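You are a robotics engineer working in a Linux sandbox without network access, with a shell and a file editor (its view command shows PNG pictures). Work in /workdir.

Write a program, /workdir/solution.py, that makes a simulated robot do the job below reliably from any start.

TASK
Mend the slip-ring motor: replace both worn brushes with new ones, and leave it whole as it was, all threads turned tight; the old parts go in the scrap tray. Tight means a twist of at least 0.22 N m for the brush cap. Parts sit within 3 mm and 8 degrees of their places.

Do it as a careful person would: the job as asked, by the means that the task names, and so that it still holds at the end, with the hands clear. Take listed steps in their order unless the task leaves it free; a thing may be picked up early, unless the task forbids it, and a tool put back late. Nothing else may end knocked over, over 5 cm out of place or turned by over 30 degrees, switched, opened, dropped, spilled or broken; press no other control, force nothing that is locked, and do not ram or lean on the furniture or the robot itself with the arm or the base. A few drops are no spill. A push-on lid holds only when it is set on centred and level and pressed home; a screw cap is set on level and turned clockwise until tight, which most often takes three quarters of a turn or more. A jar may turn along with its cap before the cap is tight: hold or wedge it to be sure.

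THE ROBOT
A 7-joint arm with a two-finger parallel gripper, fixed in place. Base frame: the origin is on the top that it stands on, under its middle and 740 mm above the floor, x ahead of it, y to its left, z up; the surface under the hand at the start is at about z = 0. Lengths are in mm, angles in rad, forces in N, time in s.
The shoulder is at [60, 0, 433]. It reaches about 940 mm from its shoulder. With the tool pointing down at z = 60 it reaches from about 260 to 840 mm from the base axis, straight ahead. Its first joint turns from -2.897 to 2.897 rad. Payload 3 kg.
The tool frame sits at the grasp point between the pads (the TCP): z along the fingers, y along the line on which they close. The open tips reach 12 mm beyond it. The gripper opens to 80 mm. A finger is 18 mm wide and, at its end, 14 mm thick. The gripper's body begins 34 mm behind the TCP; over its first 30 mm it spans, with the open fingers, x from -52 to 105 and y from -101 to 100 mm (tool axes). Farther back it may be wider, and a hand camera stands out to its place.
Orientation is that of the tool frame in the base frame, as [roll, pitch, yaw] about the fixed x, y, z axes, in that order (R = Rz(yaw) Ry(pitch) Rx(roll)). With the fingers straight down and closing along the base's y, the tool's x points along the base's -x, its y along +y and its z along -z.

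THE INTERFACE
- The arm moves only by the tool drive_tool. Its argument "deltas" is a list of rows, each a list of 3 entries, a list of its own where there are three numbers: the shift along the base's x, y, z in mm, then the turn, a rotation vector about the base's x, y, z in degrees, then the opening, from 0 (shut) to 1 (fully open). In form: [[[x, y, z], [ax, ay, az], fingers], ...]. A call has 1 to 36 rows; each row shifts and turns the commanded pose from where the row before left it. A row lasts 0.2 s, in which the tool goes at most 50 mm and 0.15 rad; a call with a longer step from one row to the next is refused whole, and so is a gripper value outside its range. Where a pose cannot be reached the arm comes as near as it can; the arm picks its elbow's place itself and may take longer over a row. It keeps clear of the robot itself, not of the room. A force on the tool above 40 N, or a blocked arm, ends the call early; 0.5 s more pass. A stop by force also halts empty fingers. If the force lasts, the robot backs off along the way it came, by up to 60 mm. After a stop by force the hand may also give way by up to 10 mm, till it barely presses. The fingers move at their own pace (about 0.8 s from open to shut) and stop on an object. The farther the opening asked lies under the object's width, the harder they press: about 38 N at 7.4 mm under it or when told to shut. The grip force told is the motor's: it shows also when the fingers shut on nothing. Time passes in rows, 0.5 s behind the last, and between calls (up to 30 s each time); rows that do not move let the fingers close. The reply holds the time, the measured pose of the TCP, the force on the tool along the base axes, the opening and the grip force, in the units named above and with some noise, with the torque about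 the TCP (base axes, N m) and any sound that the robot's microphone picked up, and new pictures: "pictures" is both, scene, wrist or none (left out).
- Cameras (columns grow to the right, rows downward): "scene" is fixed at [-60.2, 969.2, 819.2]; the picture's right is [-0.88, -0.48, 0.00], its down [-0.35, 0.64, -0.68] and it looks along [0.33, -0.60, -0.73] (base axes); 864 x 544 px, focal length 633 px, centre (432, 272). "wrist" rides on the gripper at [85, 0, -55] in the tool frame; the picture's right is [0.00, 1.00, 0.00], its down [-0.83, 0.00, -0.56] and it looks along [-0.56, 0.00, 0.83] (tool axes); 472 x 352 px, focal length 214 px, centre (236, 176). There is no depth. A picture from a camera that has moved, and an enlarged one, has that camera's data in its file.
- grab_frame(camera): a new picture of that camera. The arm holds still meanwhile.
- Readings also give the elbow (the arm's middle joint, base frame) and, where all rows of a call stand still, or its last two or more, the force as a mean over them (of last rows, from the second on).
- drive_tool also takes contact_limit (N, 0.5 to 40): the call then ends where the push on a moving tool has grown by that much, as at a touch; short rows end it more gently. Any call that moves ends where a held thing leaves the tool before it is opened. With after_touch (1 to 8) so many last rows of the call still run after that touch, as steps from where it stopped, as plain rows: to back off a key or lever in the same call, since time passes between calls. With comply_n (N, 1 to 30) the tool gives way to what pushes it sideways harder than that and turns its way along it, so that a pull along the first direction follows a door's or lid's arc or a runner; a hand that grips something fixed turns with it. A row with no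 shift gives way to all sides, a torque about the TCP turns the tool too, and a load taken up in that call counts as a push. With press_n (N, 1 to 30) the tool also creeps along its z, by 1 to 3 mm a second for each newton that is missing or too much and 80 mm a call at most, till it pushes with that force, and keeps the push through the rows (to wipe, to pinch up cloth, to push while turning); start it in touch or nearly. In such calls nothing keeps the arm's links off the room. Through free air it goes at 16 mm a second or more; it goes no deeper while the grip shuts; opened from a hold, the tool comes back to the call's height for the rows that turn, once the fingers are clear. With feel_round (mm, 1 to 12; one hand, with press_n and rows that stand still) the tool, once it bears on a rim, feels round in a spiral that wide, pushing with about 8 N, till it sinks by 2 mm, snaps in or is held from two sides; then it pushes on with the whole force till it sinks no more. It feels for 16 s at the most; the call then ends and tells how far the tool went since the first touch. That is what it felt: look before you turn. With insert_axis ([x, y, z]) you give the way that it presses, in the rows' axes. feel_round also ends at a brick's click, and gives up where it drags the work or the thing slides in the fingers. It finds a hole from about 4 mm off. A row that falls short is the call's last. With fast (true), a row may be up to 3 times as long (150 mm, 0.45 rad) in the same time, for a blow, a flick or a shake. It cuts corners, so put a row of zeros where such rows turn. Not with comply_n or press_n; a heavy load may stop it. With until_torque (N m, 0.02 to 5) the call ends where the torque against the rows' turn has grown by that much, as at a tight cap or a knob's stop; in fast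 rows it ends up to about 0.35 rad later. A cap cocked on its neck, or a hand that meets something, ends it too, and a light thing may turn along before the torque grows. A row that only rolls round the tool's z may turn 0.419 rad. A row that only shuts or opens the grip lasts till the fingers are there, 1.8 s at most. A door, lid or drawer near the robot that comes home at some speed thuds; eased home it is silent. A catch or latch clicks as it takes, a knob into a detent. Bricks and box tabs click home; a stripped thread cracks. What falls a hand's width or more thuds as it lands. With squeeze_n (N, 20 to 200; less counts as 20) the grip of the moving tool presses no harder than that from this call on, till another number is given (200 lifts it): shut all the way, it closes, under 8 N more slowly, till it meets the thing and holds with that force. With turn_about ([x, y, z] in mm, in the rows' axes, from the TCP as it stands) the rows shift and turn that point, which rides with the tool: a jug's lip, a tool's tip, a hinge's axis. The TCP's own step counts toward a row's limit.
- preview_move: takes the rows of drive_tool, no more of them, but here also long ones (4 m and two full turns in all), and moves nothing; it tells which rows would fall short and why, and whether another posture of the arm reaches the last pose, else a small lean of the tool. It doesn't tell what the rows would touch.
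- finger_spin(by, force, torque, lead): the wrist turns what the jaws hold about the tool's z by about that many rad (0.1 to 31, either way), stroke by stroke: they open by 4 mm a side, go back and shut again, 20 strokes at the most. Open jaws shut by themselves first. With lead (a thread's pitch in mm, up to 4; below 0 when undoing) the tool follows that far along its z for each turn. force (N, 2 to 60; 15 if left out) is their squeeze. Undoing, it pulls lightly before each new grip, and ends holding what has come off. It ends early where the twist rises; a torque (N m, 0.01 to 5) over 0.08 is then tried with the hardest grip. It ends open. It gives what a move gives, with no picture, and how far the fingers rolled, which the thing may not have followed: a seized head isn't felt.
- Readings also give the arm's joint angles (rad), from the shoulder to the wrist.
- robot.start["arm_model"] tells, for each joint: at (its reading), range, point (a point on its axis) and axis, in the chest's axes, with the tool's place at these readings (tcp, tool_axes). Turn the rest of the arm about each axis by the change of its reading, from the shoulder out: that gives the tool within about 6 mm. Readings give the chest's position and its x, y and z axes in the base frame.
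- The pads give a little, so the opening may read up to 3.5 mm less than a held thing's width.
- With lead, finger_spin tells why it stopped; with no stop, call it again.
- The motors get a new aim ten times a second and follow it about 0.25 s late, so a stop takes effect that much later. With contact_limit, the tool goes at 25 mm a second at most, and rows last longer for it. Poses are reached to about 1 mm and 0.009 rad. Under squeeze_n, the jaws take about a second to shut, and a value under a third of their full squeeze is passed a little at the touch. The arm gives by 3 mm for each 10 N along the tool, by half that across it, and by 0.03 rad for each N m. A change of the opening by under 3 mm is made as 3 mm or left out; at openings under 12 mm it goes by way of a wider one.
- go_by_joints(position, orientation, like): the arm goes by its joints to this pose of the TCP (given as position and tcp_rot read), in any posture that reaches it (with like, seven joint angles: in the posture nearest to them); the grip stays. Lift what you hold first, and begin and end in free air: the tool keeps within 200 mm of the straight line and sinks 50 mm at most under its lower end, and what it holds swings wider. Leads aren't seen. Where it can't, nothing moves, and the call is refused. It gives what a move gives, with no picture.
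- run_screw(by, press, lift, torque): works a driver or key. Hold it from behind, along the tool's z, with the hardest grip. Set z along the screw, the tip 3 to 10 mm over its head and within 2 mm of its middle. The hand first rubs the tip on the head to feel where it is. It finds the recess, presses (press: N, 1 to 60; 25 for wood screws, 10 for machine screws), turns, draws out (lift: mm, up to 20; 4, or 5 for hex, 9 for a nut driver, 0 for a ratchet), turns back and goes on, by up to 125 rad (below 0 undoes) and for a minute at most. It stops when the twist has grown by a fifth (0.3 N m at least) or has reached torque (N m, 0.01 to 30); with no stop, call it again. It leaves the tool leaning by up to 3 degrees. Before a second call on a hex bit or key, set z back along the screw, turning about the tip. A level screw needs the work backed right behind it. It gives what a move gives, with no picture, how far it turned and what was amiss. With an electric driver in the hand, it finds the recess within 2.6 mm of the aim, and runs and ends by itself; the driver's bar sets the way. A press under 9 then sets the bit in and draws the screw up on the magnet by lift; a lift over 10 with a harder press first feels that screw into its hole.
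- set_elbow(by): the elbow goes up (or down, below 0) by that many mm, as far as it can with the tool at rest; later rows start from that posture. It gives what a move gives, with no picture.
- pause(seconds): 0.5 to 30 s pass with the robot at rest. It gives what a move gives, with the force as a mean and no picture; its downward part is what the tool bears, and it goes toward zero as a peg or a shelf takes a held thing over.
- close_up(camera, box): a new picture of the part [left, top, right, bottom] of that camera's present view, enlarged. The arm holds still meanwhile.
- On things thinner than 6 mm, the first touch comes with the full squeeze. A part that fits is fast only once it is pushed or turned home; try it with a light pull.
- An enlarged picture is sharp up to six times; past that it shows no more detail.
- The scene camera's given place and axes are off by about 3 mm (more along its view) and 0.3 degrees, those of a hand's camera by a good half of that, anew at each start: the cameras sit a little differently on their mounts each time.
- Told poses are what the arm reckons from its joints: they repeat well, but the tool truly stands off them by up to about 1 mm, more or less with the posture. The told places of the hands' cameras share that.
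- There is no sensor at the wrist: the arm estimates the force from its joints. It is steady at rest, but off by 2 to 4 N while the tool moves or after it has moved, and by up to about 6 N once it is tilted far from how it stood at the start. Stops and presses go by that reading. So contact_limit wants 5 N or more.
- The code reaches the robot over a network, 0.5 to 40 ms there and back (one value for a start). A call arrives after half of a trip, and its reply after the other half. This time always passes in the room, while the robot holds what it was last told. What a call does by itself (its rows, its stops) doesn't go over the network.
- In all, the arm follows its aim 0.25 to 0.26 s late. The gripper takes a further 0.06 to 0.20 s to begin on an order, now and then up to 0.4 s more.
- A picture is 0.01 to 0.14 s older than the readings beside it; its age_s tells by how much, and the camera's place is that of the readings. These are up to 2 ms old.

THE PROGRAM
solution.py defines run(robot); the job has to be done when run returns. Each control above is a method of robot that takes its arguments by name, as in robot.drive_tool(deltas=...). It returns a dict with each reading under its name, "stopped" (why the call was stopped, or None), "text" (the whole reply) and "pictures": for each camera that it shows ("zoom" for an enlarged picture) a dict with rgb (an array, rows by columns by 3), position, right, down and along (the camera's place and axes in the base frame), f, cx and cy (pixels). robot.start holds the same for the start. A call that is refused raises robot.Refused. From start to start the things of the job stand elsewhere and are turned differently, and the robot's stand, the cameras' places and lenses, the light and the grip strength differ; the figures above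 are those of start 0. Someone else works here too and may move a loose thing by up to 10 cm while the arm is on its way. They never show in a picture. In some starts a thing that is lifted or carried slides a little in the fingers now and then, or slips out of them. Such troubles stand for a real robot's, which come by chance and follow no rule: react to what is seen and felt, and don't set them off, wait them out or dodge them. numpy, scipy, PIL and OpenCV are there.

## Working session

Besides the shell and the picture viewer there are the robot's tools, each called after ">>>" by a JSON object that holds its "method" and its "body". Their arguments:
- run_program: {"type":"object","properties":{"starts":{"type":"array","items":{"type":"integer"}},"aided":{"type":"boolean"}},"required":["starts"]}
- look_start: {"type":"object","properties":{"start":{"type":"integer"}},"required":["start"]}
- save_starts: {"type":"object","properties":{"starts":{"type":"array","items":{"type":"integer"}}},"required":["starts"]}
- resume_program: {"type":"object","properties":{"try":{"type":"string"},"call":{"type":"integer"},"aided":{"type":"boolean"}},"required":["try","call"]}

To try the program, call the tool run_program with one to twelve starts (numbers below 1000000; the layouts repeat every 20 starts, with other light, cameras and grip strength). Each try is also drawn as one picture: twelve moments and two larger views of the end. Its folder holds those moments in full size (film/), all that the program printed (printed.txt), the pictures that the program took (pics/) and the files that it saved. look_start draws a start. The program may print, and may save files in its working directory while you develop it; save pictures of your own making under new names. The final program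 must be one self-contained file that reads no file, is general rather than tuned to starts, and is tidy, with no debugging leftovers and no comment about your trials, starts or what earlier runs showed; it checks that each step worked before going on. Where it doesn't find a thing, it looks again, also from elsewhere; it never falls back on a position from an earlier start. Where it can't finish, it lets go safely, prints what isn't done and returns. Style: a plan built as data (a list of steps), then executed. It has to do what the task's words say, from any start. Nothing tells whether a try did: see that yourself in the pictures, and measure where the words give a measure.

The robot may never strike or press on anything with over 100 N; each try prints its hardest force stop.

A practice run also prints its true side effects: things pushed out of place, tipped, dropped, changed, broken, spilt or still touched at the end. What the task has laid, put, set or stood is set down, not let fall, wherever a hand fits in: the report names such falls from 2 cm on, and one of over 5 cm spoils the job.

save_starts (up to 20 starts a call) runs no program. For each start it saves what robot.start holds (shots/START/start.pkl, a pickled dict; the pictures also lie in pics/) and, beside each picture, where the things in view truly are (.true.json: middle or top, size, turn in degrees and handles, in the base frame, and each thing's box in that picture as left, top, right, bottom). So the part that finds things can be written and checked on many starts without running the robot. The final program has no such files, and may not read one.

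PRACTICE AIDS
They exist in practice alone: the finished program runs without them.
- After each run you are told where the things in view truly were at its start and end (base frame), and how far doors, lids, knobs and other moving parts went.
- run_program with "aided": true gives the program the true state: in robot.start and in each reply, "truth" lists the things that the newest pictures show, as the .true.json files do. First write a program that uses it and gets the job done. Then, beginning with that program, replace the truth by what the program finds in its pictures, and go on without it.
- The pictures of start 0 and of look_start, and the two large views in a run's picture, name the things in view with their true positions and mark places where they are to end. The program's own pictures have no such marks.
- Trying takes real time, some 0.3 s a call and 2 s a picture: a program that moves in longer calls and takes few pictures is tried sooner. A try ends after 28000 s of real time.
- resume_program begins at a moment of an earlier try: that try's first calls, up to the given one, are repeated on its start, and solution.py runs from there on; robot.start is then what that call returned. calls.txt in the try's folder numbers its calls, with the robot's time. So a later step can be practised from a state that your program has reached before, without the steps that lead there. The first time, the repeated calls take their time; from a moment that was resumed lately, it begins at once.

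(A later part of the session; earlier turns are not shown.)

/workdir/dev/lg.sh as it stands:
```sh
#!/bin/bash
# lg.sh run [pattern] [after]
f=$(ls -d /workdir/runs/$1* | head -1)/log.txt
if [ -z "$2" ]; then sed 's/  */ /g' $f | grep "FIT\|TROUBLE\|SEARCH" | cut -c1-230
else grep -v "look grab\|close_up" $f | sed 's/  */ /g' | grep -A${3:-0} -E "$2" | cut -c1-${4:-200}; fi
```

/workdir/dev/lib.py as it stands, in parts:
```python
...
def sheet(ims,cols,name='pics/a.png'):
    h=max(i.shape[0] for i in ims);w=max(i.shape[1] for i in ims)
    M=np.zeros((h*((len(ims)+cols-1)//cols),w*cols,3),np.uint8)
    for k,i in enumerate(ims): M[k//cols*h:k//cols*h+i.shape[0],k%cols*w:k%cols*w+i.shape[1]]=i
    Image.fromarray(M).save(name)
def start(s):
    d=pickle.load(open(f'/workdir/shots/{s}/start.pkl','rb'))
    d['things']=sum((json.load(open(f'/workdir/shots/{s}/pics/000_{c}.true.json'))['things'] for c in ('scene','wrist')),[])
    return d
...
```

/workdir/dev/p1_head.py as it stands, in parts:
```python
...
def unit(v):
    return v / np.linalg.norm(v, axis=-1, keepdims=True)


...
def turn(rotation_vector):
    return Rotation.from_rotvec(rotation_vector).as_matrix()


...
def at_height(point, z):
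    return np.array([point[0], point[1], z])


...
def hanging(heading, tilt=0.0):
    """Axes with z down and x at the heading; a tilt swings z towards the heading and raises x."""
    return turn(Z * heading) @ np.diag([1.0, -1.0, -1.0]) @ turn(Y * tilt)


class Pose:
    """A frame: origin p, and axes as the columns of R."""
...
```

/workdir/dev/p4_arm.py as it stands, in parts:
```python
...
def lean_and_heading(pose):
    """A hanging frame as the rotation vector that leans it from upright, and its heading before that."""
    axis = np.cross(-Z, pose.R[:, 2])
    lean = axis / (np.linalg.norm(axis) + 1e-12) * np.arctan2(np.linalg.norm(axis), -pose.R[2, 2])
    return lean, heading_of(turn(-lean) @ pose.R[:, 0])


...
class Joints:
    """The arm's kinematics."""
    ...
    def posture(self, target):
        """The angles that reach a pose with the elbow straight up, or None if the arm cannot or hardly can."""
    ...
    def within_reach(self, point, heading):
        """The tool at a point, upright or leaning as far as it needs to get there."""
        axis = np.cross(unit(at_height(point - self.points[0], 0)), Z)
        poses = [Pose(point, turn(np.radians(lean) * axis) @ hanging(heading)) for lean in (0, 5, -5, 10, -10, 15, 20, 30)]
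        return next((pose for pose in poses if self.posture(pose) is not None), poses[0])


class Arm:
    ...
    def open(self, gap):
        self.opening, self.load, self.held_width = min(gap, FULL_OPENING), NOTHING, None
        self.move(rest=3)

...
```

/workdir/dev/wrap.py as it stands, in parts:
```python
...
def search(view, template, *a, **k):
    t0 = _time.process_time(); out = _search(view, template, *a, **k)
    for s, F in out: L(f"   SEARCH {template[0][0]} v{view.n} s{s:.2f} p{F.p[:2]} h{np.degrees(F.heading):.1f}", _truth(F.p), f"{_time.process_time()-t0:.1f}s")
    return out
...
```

View /workdir/pics/a.png

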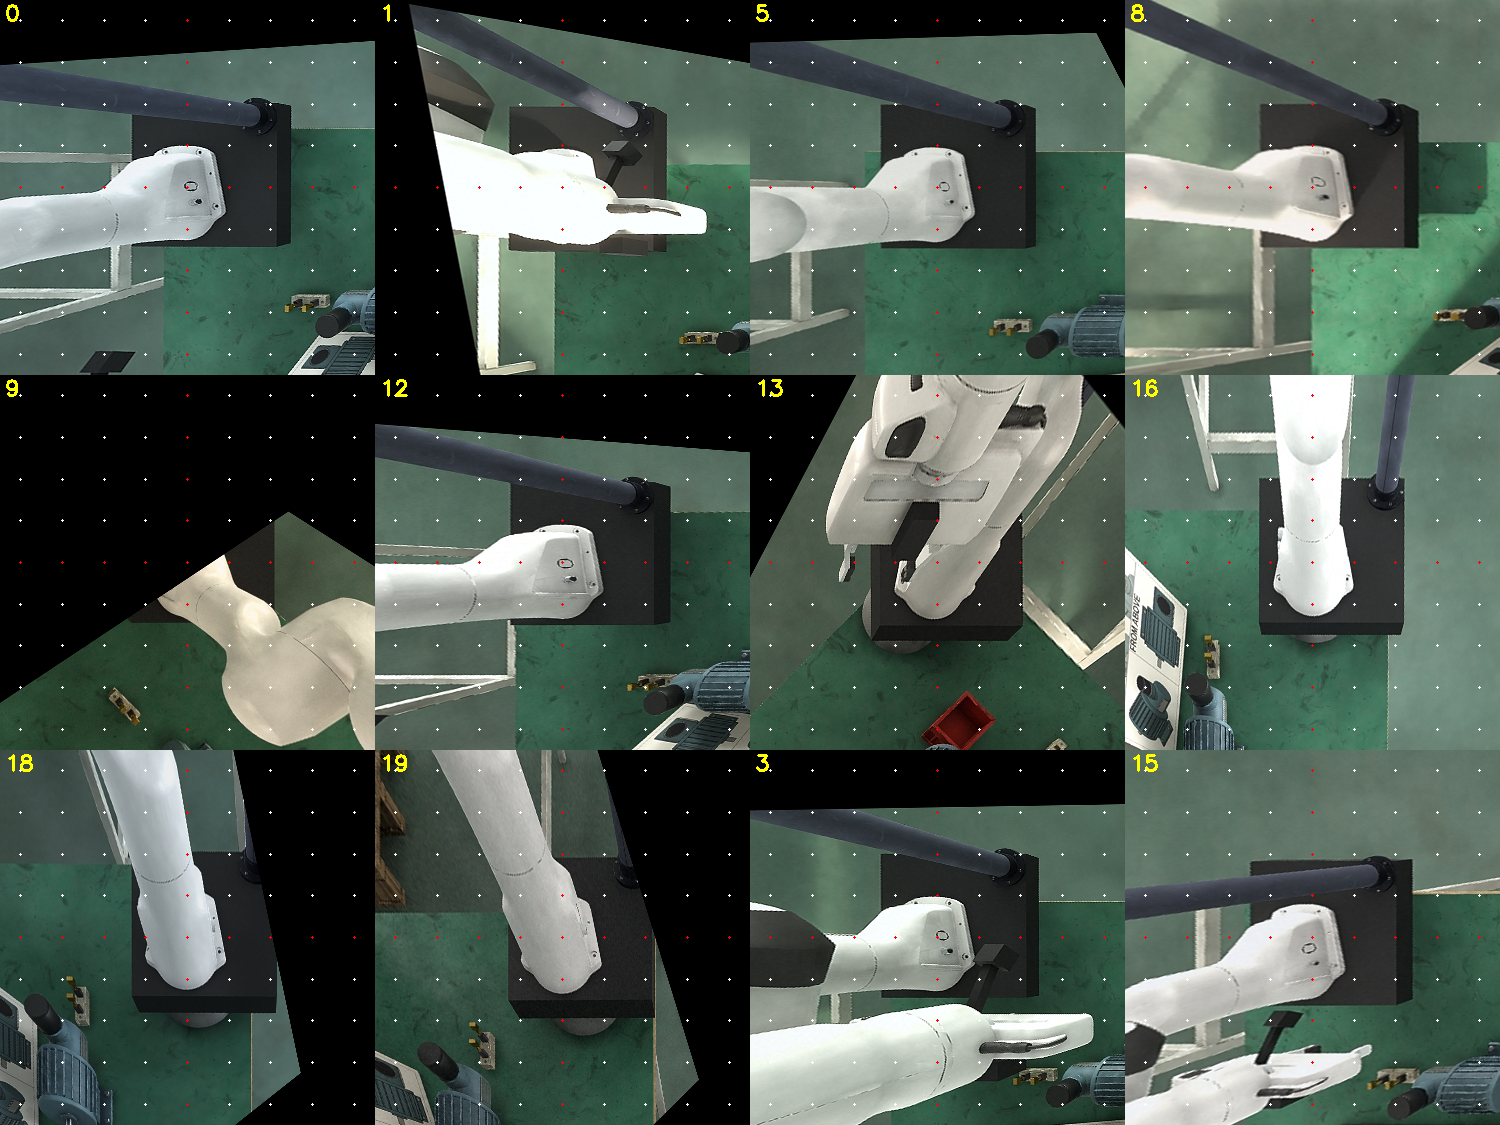

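```bash
cd /workdir; dev/lg.sh 022_start18 "^#|TROUBLE|REF" 0 400 | sed -E 's/ e\[[^]]*\]//; s/ F\[[^]]*\]//' | cut -c1-170 | tail -32; echo; dev/lg.sh 022_start0 "^#|TROUBLE|REF" 0 260 | tail -7; grep -h "finger_spin" runs/022_start0/calls.txt | cut -c1-400; python3 - <<'E'
exec(open('dev/lib.py').read())
ims=[]
for r in ('022_start14','020_start8','022_start10','022_start13'):
    f=sorted(glob.glob(f'runs/{r}/film/*.png'))[-1]; im=np.array(Image.open(f).convert('RGB')); print(im.shape); ims.append(im[:544,:864])
sheet(ims,2)
E
```

```text
#8 9.2 take_cap_off/grip_cap/pick/travel p[ 286. -310.4 196.7] h-180.0 l[-0.21 -0.11] n1 M0.04 g80.0/0.0 q[ 0.12 -1.04 -1.17] 
#9 9.9 take_cap_off/grip_cap/pick/travel/straighten/shift p[ 286.5 -310.7 203.9] h-179.9 l[-0.21 -0.11] n1 M0.01 g80.0/0.1 q[ 0.07 -1.13 -1.08] 
#10 12.5 take_cap_off/grip_cap/pick/travel/straighten p[ 286.6 -310.9 203.5] h180.0 l[-0.02 -0.29] M0.04 g80.0/0.0 q[ 0.03 -0.21 -0.97] 
#11 13.8 take_cap_off/grip_cap/pick/travel p[ 230.3 -311.1 178.7] h-179.9 l[0.09 0.17] n4 M0.02 g80.0/0.0 q[ 0.07 -0.27 -1.12] 
#12 14.7 take_cap_off/grip_cap/pick p[ 230.3 -310.8 167.3] h-179.9 l[0.09 0.17] n2 M-0.05 g80.0/0.0 q[ 0.12 -0.24 -1.17] 
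#13 17.2 take_cap_off/grip_cap/pick/feel/shift p[ 230.3 -310.7 138.7] h-179.9 l[0.03 0.17] n10 M-0.1 g80.0/0.0 q[ 0.24 -0.12 -1.27] 
#14 18.7 take_cap_off/grip_cap/pick/grip p[ 230.3 -310.5 138.7] h-179.9 l[0.09 0.17] n3 M-0.09 g53.5/27.3 q[ 0.24 -0.12 -1.27] 
#15 82.7 take_cap_off/spin p[ 230.3 -310.3 143.4] h0.5 l[-0.1 0.8] M0.02 g68.5/0.0 q[ 0.26 0.47 -3.63] (-15.708, 6) 
#16 99.8 take_cap_off/spin p[ 230.4 -310.2 149.2] h0.5 l[-0.21 0.63] M-0.09 g53.8/26.9 q[ 0.26 0.59 -3.62] (-3.142, 2) it has come off its thread and is still held
#17 101.2 take_cap_off/feel/shift p[ 230. -310.3 159.1] h0.4 l[-0.21 0.69] n4 M-0.13 g53.8/27.1 q[ 0.25 0.79 -3.61] 
#18 102.2 take_cap_off/shift p[ 230.5 -309.7 193.8] h0.4 l[-0.21 0.63] n3 M0.05 g53.8/26.9 q[ 0.28 1.43 -3.64] 
#19 103.0 take_cap_off/put/travel p[ 230.8 -309.8 193.8] h0.5 l[-0.21 0.63] n1 M0.05 g53.8/26.7 q[ 0.28 1.42 -3.64] 
#20 106.0 take_cap_off/put/travel p[ 410.7 -110.3 51.7] h-0.0 l[0.09 0.11] n12 M0.08 g53.8/27.3 q[ 0.75 0.56 -2.28] 
#21 109.0 take_cap_off/put/feel/shift p[ 410.4 -110.5 19.6] h-0.0 l[0.09 0.11] n13 M-0.02 g53.8/26.6 q[ 0.85 0.51 -2.2 ] stopped in row 13: the force on the tool changed 
#22 110.5 take_cap_off/put/open p[ 410.4 -110.5 19.5] h-0.0 l[0.09 0.11] n3 M-0.01 g74.8/0.1 q[ 0.85 0.51 -2.2 ] 
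#23 111.8 take_cap_off/put/shift p[ 409.5 -109.8 64.5] h-0.0 l[0.09 0.11] n4 M0.05 g74.8/0.0 q[ 0.69 0.57 -2.31] 
#24 118.2 scrap_brush/see_slots/hover/travel p[ 290.8 -309.9 184.7] h-179.9 l[0.09 0.4 ] n29 M-0.03 g74.8/0.1 q[ 0.13 0.63 -0.73] 
--
#26 119.8 scrap_brush/draw_brush/pick/open p[ 290.8 -309.9 184.7] h-179.8 l[0.09 0.4 ] n3 M-0.01 g30.8/0.1 q[ 0.13 0.63 -0.73] 
#27 120.5 scrap_brush/draw_brush/pick/travel p[ 290.8 -309.8 184.7] h-179.8 l[0.09 0.4 ] n1 M-0.02 g30.8/0.1 q[ 0.13 0.63 -0.73] 
#28 122.3 scrap_brush/draw_brush/pick/travel/straighten p[ 290.4 -309.8 184.6] h-179.9 l[0.32 0.17] M-0.07 g30.8/0.1 q[ 0.1 0.02 -0.93] 
#29 123.6 scrap_brush/draw_brush/pick/travel p[ 219.4 -310.1 177.6] h179.7 l[-0.09 -0.11] n4 M-0.03 g30.8/0.1 q[ 0.06 -0.05 -1.1 ] 
#30 124.5 scrap_brush/draw_brush/pick p[ 219.8 -310.3 165.2] h179.7 l[-0.09 -0.11] n2 M-0.04 g30.8/0.0 q[ 0.11 -0.05 -1.11] 
#31 126.4 scrap_brush/draw_brush/pick/feel/shift p[ 219.6 -310.2 145.1] h179.7 l[-0.09 -0.11] n7 M-0.03 g30.8/0.0 q[ 0.2 -0.03 -1.13] 
#32 127.7 scrap_brush/draw_brush/pick/grip p[ 219.6 -310.2 145.1] h179.7 l[-0.09 -0.11] n3 M-0.04 g15.5/27.0 q[ 0.2 -0.03 -1.13] 
#33 130.4 scrap_brush/draw_brush/feel/shift p[ 220.3 -310.6 176.8] h179.7 l[-0.09 -0.11] n11 M-0.13 g15.5/26.7 q[ 0.07 -0.06 -1.1 ] 
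#34 134.7 scrap_brush/step_aside/travel p[ 230.5 -199.7 198.6] h179.8 l[ 0.21 -0. ] n6 M0.05 g15.5/27.1 q[ 0.89 -1.62 -1.73] 
#35 135.4 scrap_brush/step_aside/travel p[ 230.4 -199.8 198.6] h179.8 l[0.21 0.06] n1 M0.06 g15.5/26.8 q[ 0.89 -1.62 -1.73] 
#36 137.3 scrap_brush/step_aside/travel p[ 430.6 -201.2 198.3] h179.8 l[ 0.21 -0. ] n7 M0.09 g15.5/26.7 q[ 0.94 -1.39 -1.35] 
#37 138.1 scrap_brush/find/hover/travel p[ 430.8 -201.4 199.6] h179.8 l[ 0.21 -0. ] n1 M0.06 g15.5/26.9 q[ 0.94 -1.39 -1.35] 
#38 139.3 scrap_brush/find/hover/travel/straighten/shift p[ 430.1 -200.7 298.5] h179.8 l[0.32 0.06] n4 M0.02 g15.5/27.0 q[ 0.93 -1.73 -1.24] 
REFUSED go_by_joints it found no way there; nothing moved

#8 9.9 take_cap_off/grip_cap/pick/travel p[309.7 379.4 178.8] h-89.9 l[-0. 0.03] n5 e[ 0.22 -0.74 -0.5 ] F[0.4, 0.4, 0.9] M0.0 g80.1/0.1 q[ 0.25 -0.13 -0.65] 
#9 10.8 take_cap_off/grip_cap/pick p[309.2 380.4 167.6] h-90.0 l[-0.11 0.03] n2 e[-0.28 0.26 0.3 ] F[-0.1, 0.4, 0.9] M-0.03 g80.1/0.1 q[ 0.29 -0.12 -0.66] 
#10 13.4 take_cap_off/grip_cap/pick/feel/shift p[309.4 380.3 139.5] h-89.9 l[-0.11 0.03] n10 e[0.01 0.08 0.11] F[0.3, -0.4, -0.4] M0.0 g80.1/0.0 q[ 0.37 -0.09 -0.67] 
#11 14.9 take_cap_off/grip_cap/pick/grip p[309.6 380.3 139.6] h-89.9 l[-0. 0.03] n3 e[0.21 0.08 0.21] F[0.4, -0.8, 0.8] M-0.12 g53.4/38.0 q[ 0.37 -0.09 -0.67] 
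#12 78.2 take_cap_off/spin p[309.2 380.6 150. ] h110.8 l[-0.01 0.34] F[-0.6, 0.1, -0.7] M-0.16 g53.7/31.0 q[ 0.59 0.88 -3.39] (-16.057, 6) it has come off its thread and is still held
#13 79.5 take_cap_off/feel/shift p[309.2 381. 155.2] h110.9 l[-0.05 0.45] n4 e[ 0. 0.4 -4.8] F[-0.4, -0.2, -0.7] M-0.12 g52.7/35.0 q[ 0.58 0.9 -3.4 ] stopped in row 4: the force on the tool changed by as much as was asked; the commanded pos
TROUBLE take_cap_off ('the cap still holds',)
12 78.2 s finger_spin
(400, 640, 3)
(400, 640, 3)
(400, 640, 3)
(400, 640, 3)
```

View /workdir/pics/a.png

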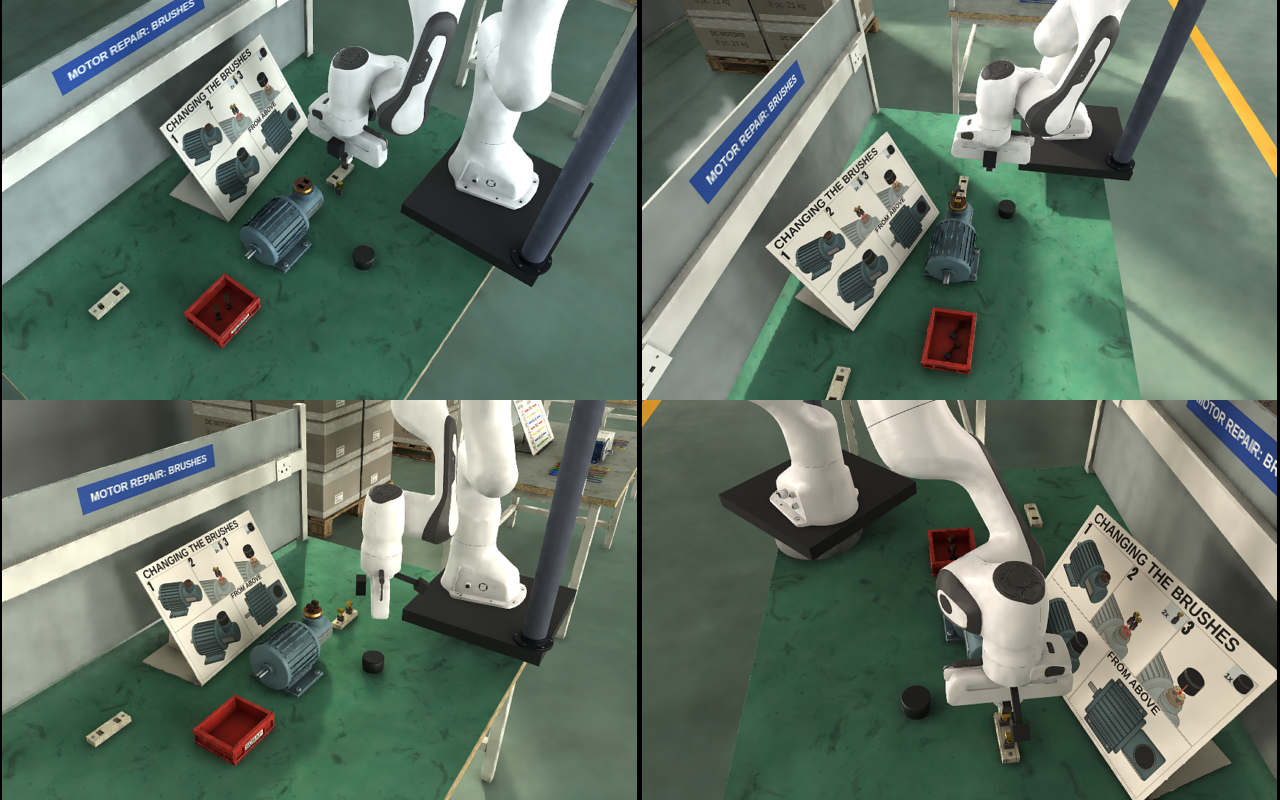

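```bash
cd /workdir; python3 - <<'E'
exec(open('dev/lib.py').read())
import time
d=start(18); J=Joints(d); print(J.limits.T); print(J.points)
for p,h in (((230.5,-199.7,198.6),np.pi),((320.7,112.7,199),-np.pi/2),((320.7,112.7,95),-np.pi/2),((319.9,85.7,199),-np.pi/2),((199.4,280,198.5),-np.pi/2)):
    t=time.time(); print(p, J.posture(Pose(p,hanging(h))), time.time()-t)
    P=J.within_reach(np.array(p),h); print('   ',np.degrees(lean_and_heading(P)[0]),J.posture(P))
E
for r in runs/022_start*; do grep -E "^#" $r/log.txt | python3 -c "
import sys,re,numpy as np
prev=None
for l in sys.stdin:
    m=re.search(r' p\[([^]]*)\].* q\[([^]]*)\]',l)
    if not m: continue
    p=np.array(m.group(1).split(),float); q=np.array(m.group(2).split(),float)
    if prev is not None and abs(q[1])>1 and abs(prev[1][1])<1: print('$r',l.split()[2][-40:],prev[0],p,prev[1],q,round(np.hypot(p[0]-60,p[1])))
    prev=(p,q)
"; done
```

```text
[[-2.86 -1.73 -2.86  0.1  -2.86 -0.58 -3.65]
 [ 2.86  1.73  2.86  3.04  2.86  3.12  2.08]]
[[  59.9    -0.11  433.  ]
 [  59.9    -0.11  433.  ]
 [ -70.      3.51  721.1 ]
 [  -9.81  -45.5   748.9 ]
 [ 316.25 -234.36  638.1 ]
 [ 316.25 -234.36  638.1 ]
 [ 395.05 -273.98  531.2 ]]
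(230.5, -199.7, 198.6) None 0.0020503997802734375
    [ 0. -0.  0.] None
(320.7, 112.7, 199) None 0.0010676383972167969
    [-3.97  9.18  0.  ] [ 0.41 -0.15  0.    2.97  0.    0.49 -1.16]
(320.7, 112.7, 95) [ 0.41  0.39  0.    2.97 -0.   -0.21 -1.16] 0.0012111663818359375
    [ 0. -0.  0.] [ 0.41  0.39  0.    2.97 -0.   -0.21 -1.16]
(319.9, 85.7, 199) None 0.0009582042694091797
    [-3.13  9.5   0.  ] [ 0.32 -0.17  0.    3.    0.    0.49 -1.25]
(199.4, 280, 198.5) [ 1.11 -0.11  0.    2.99  0.    0.26 -0.46] 0.0009455680847167969
    [ 0. -0.  0.] [ 1.11 -0.11  0.    2.99  0.    0.26 -0.46]
runs/022_start10 take_cap_off/shift [310.1 380.5 159.8] [310.4 380.3 194.6] [ 0.6   0.96 -3.34] [ 0.53  1.11 -3.43] 455
runs/022_start11 take_cap_off/shift [360.1 279.9 159.2] [359.8 279.6 194.7] [ 0.48  0.95 -3.45] [ 0.43  1.21 -3.54] 410
runs/022_start11 scrap_brush/see_slots/hover/travel [159.9 350.5  65. ] [159.9 350.1 184.6] [ 0.71  0.61 -2.27] [ 0.29  1.22 -2.84] 364
runs/022_start12 take_cap_off/shift [310.2 280.1 159.9] [310.2 280.3 194.6] [ 0.36  0.92 -3.52] [ 0.31  1.3  -3.64] 376
runs/022_start12 fit_brush/see_new_brush/hover/travel [319.9  85.7 199.4] [320.7 112.7  94.7] [-0.18  0.06 -0.74] [-0.82  2.17 -2.33] 284
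runs/022_start14 take_cap_off/shift [360.3 329.8 159.6] [360.3 329.2 194.5] [ 0.54  0.92 -3.42] [ 0.48  1.09 -3.5 ] 446
runs/022_start15 take_cap_off/shift [359.4 279.8 159.2] [359.4 279.7 193.8] [ 0.46  0.93 -3.42] [ 0.41  1.18 -3.52] 410
runs/022_start16 fit_brush/see_new_brush/hover/travel [ 136.4 -269.5  200.2] [ 162.2 -272.4   95.3] [-0.16 -0.11 -0.75] [-0.93  2.11 -2.34] 291
runs/022_start17 take_cap_off/shift [359.8 280.3 159.2] [359.8 280.  194.3] [ 0.45  0.91 -3.47] [ 0.41  1.18 -3.55] 410
runs/022_start18 take_cap_off/see_cap/hover/travel [ 201.4 -273.3  420.3] [ 286.  -310.5  196.6] [-0.87 -0.49  0.2 ] [ 0.12 -1.04 -1.18] 384
runs/022_start18 take_cap_off/shift [ 230.  -310.3  159.1] [ 230.5 -309.7  193.8] [ 0.25  0.79 -3.61] [ 0.28  1.43 -3.64] 354
runs/022_start18 scrap_brush/step_aside/travel [ 220.3 -310.6  176.8] [ 230.5 -199.7  198.6] [ 0.07 -0.06 -1.1 ] [ 0.89 -1.62 -1.73] 263
runs/022_start19 take_cap_off/shift [ 330.1 -260.4  158.7] [ 330.6 -260.4  193.9] [ 0.33  0.85 -3.49] [ 0.25  1.26 -3.64] 376
```

```bash
cd /workdir; python3 - <<'E'
exec(open('dev/lib.py').read())
d=start(18); J=Joints(d)
JOINT_MARGINS=(-9,)*7
for p,h in (((230.5,-199.7,198.6),np.pi),((320.7,112.7,199),-np.pi/2),((300,0,200),np.pi),((300,0,150),np.pi),((300,0,100),np.pi),((300,0,47),np.pi)):
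    p=np.array(p,float); axis = np.cross(unit(at_height(p - J.points[0], 0)), Z)
    print(p)
    for lean in (-30,-20,-10,0,10,20,30):
        P=Pose(p, turn(np.radians(lean) * axis) @ hanging(h)); print('  ',lean,P.R[:,2],J.posture(P))
E
```

```text
[ 230.5 -199.7  198.6]
   -30 [-0.32  0.38 -0.87] [-0.86 -0.02  0.    2.8   0.    0.89 -0.86]
   -20 [-0.22  0.26 -0.94] [-0.86 -0.12  0.    2.92  0.    0.69 -0.86]
   -10 [-0.11  0.13 -0.98] [-0.86 -0.2   0.    3.04  0.    0.48 -0.86]
   0 [ 0.  0. -1.] [-0.86 -0.24  0.    3.15 -0.    0.24 -0.86]
   10 [ 0.11 -0.13 -0.98] [-0.87 -0.21  0.    3.24 -0.02 -0.06 -0.85]
   20 [ 0.22 -0.26 -0.94] [-0.86 -0.06  0.    3.3   0.   -0.45 -0.86]
   30 [ 0.32 -0.38 -0.87] [-0.86  0.25  0.    3.3   0.   -0.92 -0.86]
[320.7 112.7 199. ]
   -30 [-0.46 -0.2  -0.87] [ 0.41  0.03  0.    2.73 -0.    0.91 -1.16]
   -20 [-0.31 -0.14 -0.94] [ 0.41 -0.07  0.    2.85  0.    0.71 -1.16]
   -10 [-0.16 -0.07 -0.98] [ 0.41 -0.15  0.    2.97  0.    0.49 -1.16]
   0 [ 0.  0. -1.] [ 0.41 -0.18  0.    3.08  0.    0.24 -1.16]
   10 [ 0.16  0.07 -0.98] [ 0.41 -0.16  0.    3.18  0.01 -0.05 -1.17]
   20 [ 0.31  0.14 -0.94] [ 0.41 -0.03  0.    3.24  0.   -0.41 -1.16]
   30 [ 0.46  0.2  -0.87] [ 0.41  0.21  0.    3.25  0.   -0.84 -1.16]
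[300.   0. 200.]
   -30 [-0.5  -0.   -0.87] [ 0.   -0.08  0.    2.87  0.    0.88  0.  ]
   -20 [-0.34 -0.   -0.94] [ 0.   -0.19  0.    2.99  0.    0.69  0.  ]
   -10 [-0.17 -0.   -0.98] [ 0.   -0.28  0.    3.11  0.    0.48  0.  ]
   0 [ 0.  0. -1.] [ 0.   -0.32  0.    3.22 -0.    0.25  0.  ]
   10 [ 0.17  0.   -0.98] [ 0.   -0.29  0.    3.31 -0.   -0.05  0.  ]
   20 [ 0.34  0.   -0.94] [ 0.   -0.1   0.    3.36  0.   -0.47  0.  ]
   30 [ 0.5   0.   -0.87] [ 0.    0.29  0.    3.35  0.   -1.02  0.  ]
[300.   0. 150.]
   -30 [-0.5  -0.   -0.87] [0.   0.12 0.   2.85 0.   0.7  0.  ]
   -20 [-0.34 -0.   -0.94] [0.   0.05 0.   2.97 0.   0.48 0.  ]
   -10 [-0.17 -0.   -0.98] [0.   0.01 0.   3.08 0.   0.23 0.  ]
   0 [ 0.  0. -1.] [ 0.    0.04  0.    3.17  0.   -0.07  0.  ]
   10 [ 0.17  0.   -0.98] [ 0.    0.17  0.    3.23  0.   -0.43  0.  ]
   20 [ 0.34  0.   -0.94] [ 0.    0.41  0.    3.24  0.   -0.86  0.  ]
   30 [ 0.5   0.   -0.87] [ 0.    0.71  0.    3.2   0.   -1.3   0.  ]
[300.   0. 100.]
   -30 [-0.5  -0.   -0.87] [0.   0.33 0.   2.8  0.   0.54 0.  ]
   -20 [-0.34 -0.   -0.94] [0.   0.29 0.   2.91 0.   0.29 0.  ]
   -10 [-0.17 -0.   -0.98] [ 0.    0.29  0.    3.01 -0.    0.01  0.  ]
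   0 [ 0.  0. -1.] [ 0.    0.37  0.    3.08  0.   -0.31  0.  ]
   10 [ 0.17  0.   -0.98] [ 0.    0.53  0.    3.12  0.   -0.68  0.  ]
   20 [ 0.34  0.   -0.94] [ 0.    0.75  0.    3.11  0.   -1.06  0.  ]
   30 [ 0.5   0.   -0.87] [ 0.    0.98  0.    3.05  0.   -1.42  0.  ]
[300.   0.  47.]
   -30 [-0.5  -0.   -0.87] [0.   0.54 0.   2.73 0.   0.4  0.  ]
   -20 [-0.34 -0.   -0.94] [0.   0.53 0.   2.83 0.   0.13 0.  ]
   -10 [-0.17 -0.   -0.98] [ 0.    0.56  0.    2.91  0.   -0.16  0.  ]
   0 [ 0.  0. -1.] [ 0.    0.66  0.    2.97  0.   -0.49  0.  ]
   10 [ 0.17  0.   -0.98] [ 0.    0.81  0.    2.98  0.   -0.83  0.  ]
   20 [ 0.34  0.   -0.94] [ 0.    1.    0.    2.96  0.   -1.17  0.  ]
   30 [ 0.5   0.   -0.87] [ 0.    1.19  0.    2.9   0.   -1.47  0.  ]
```

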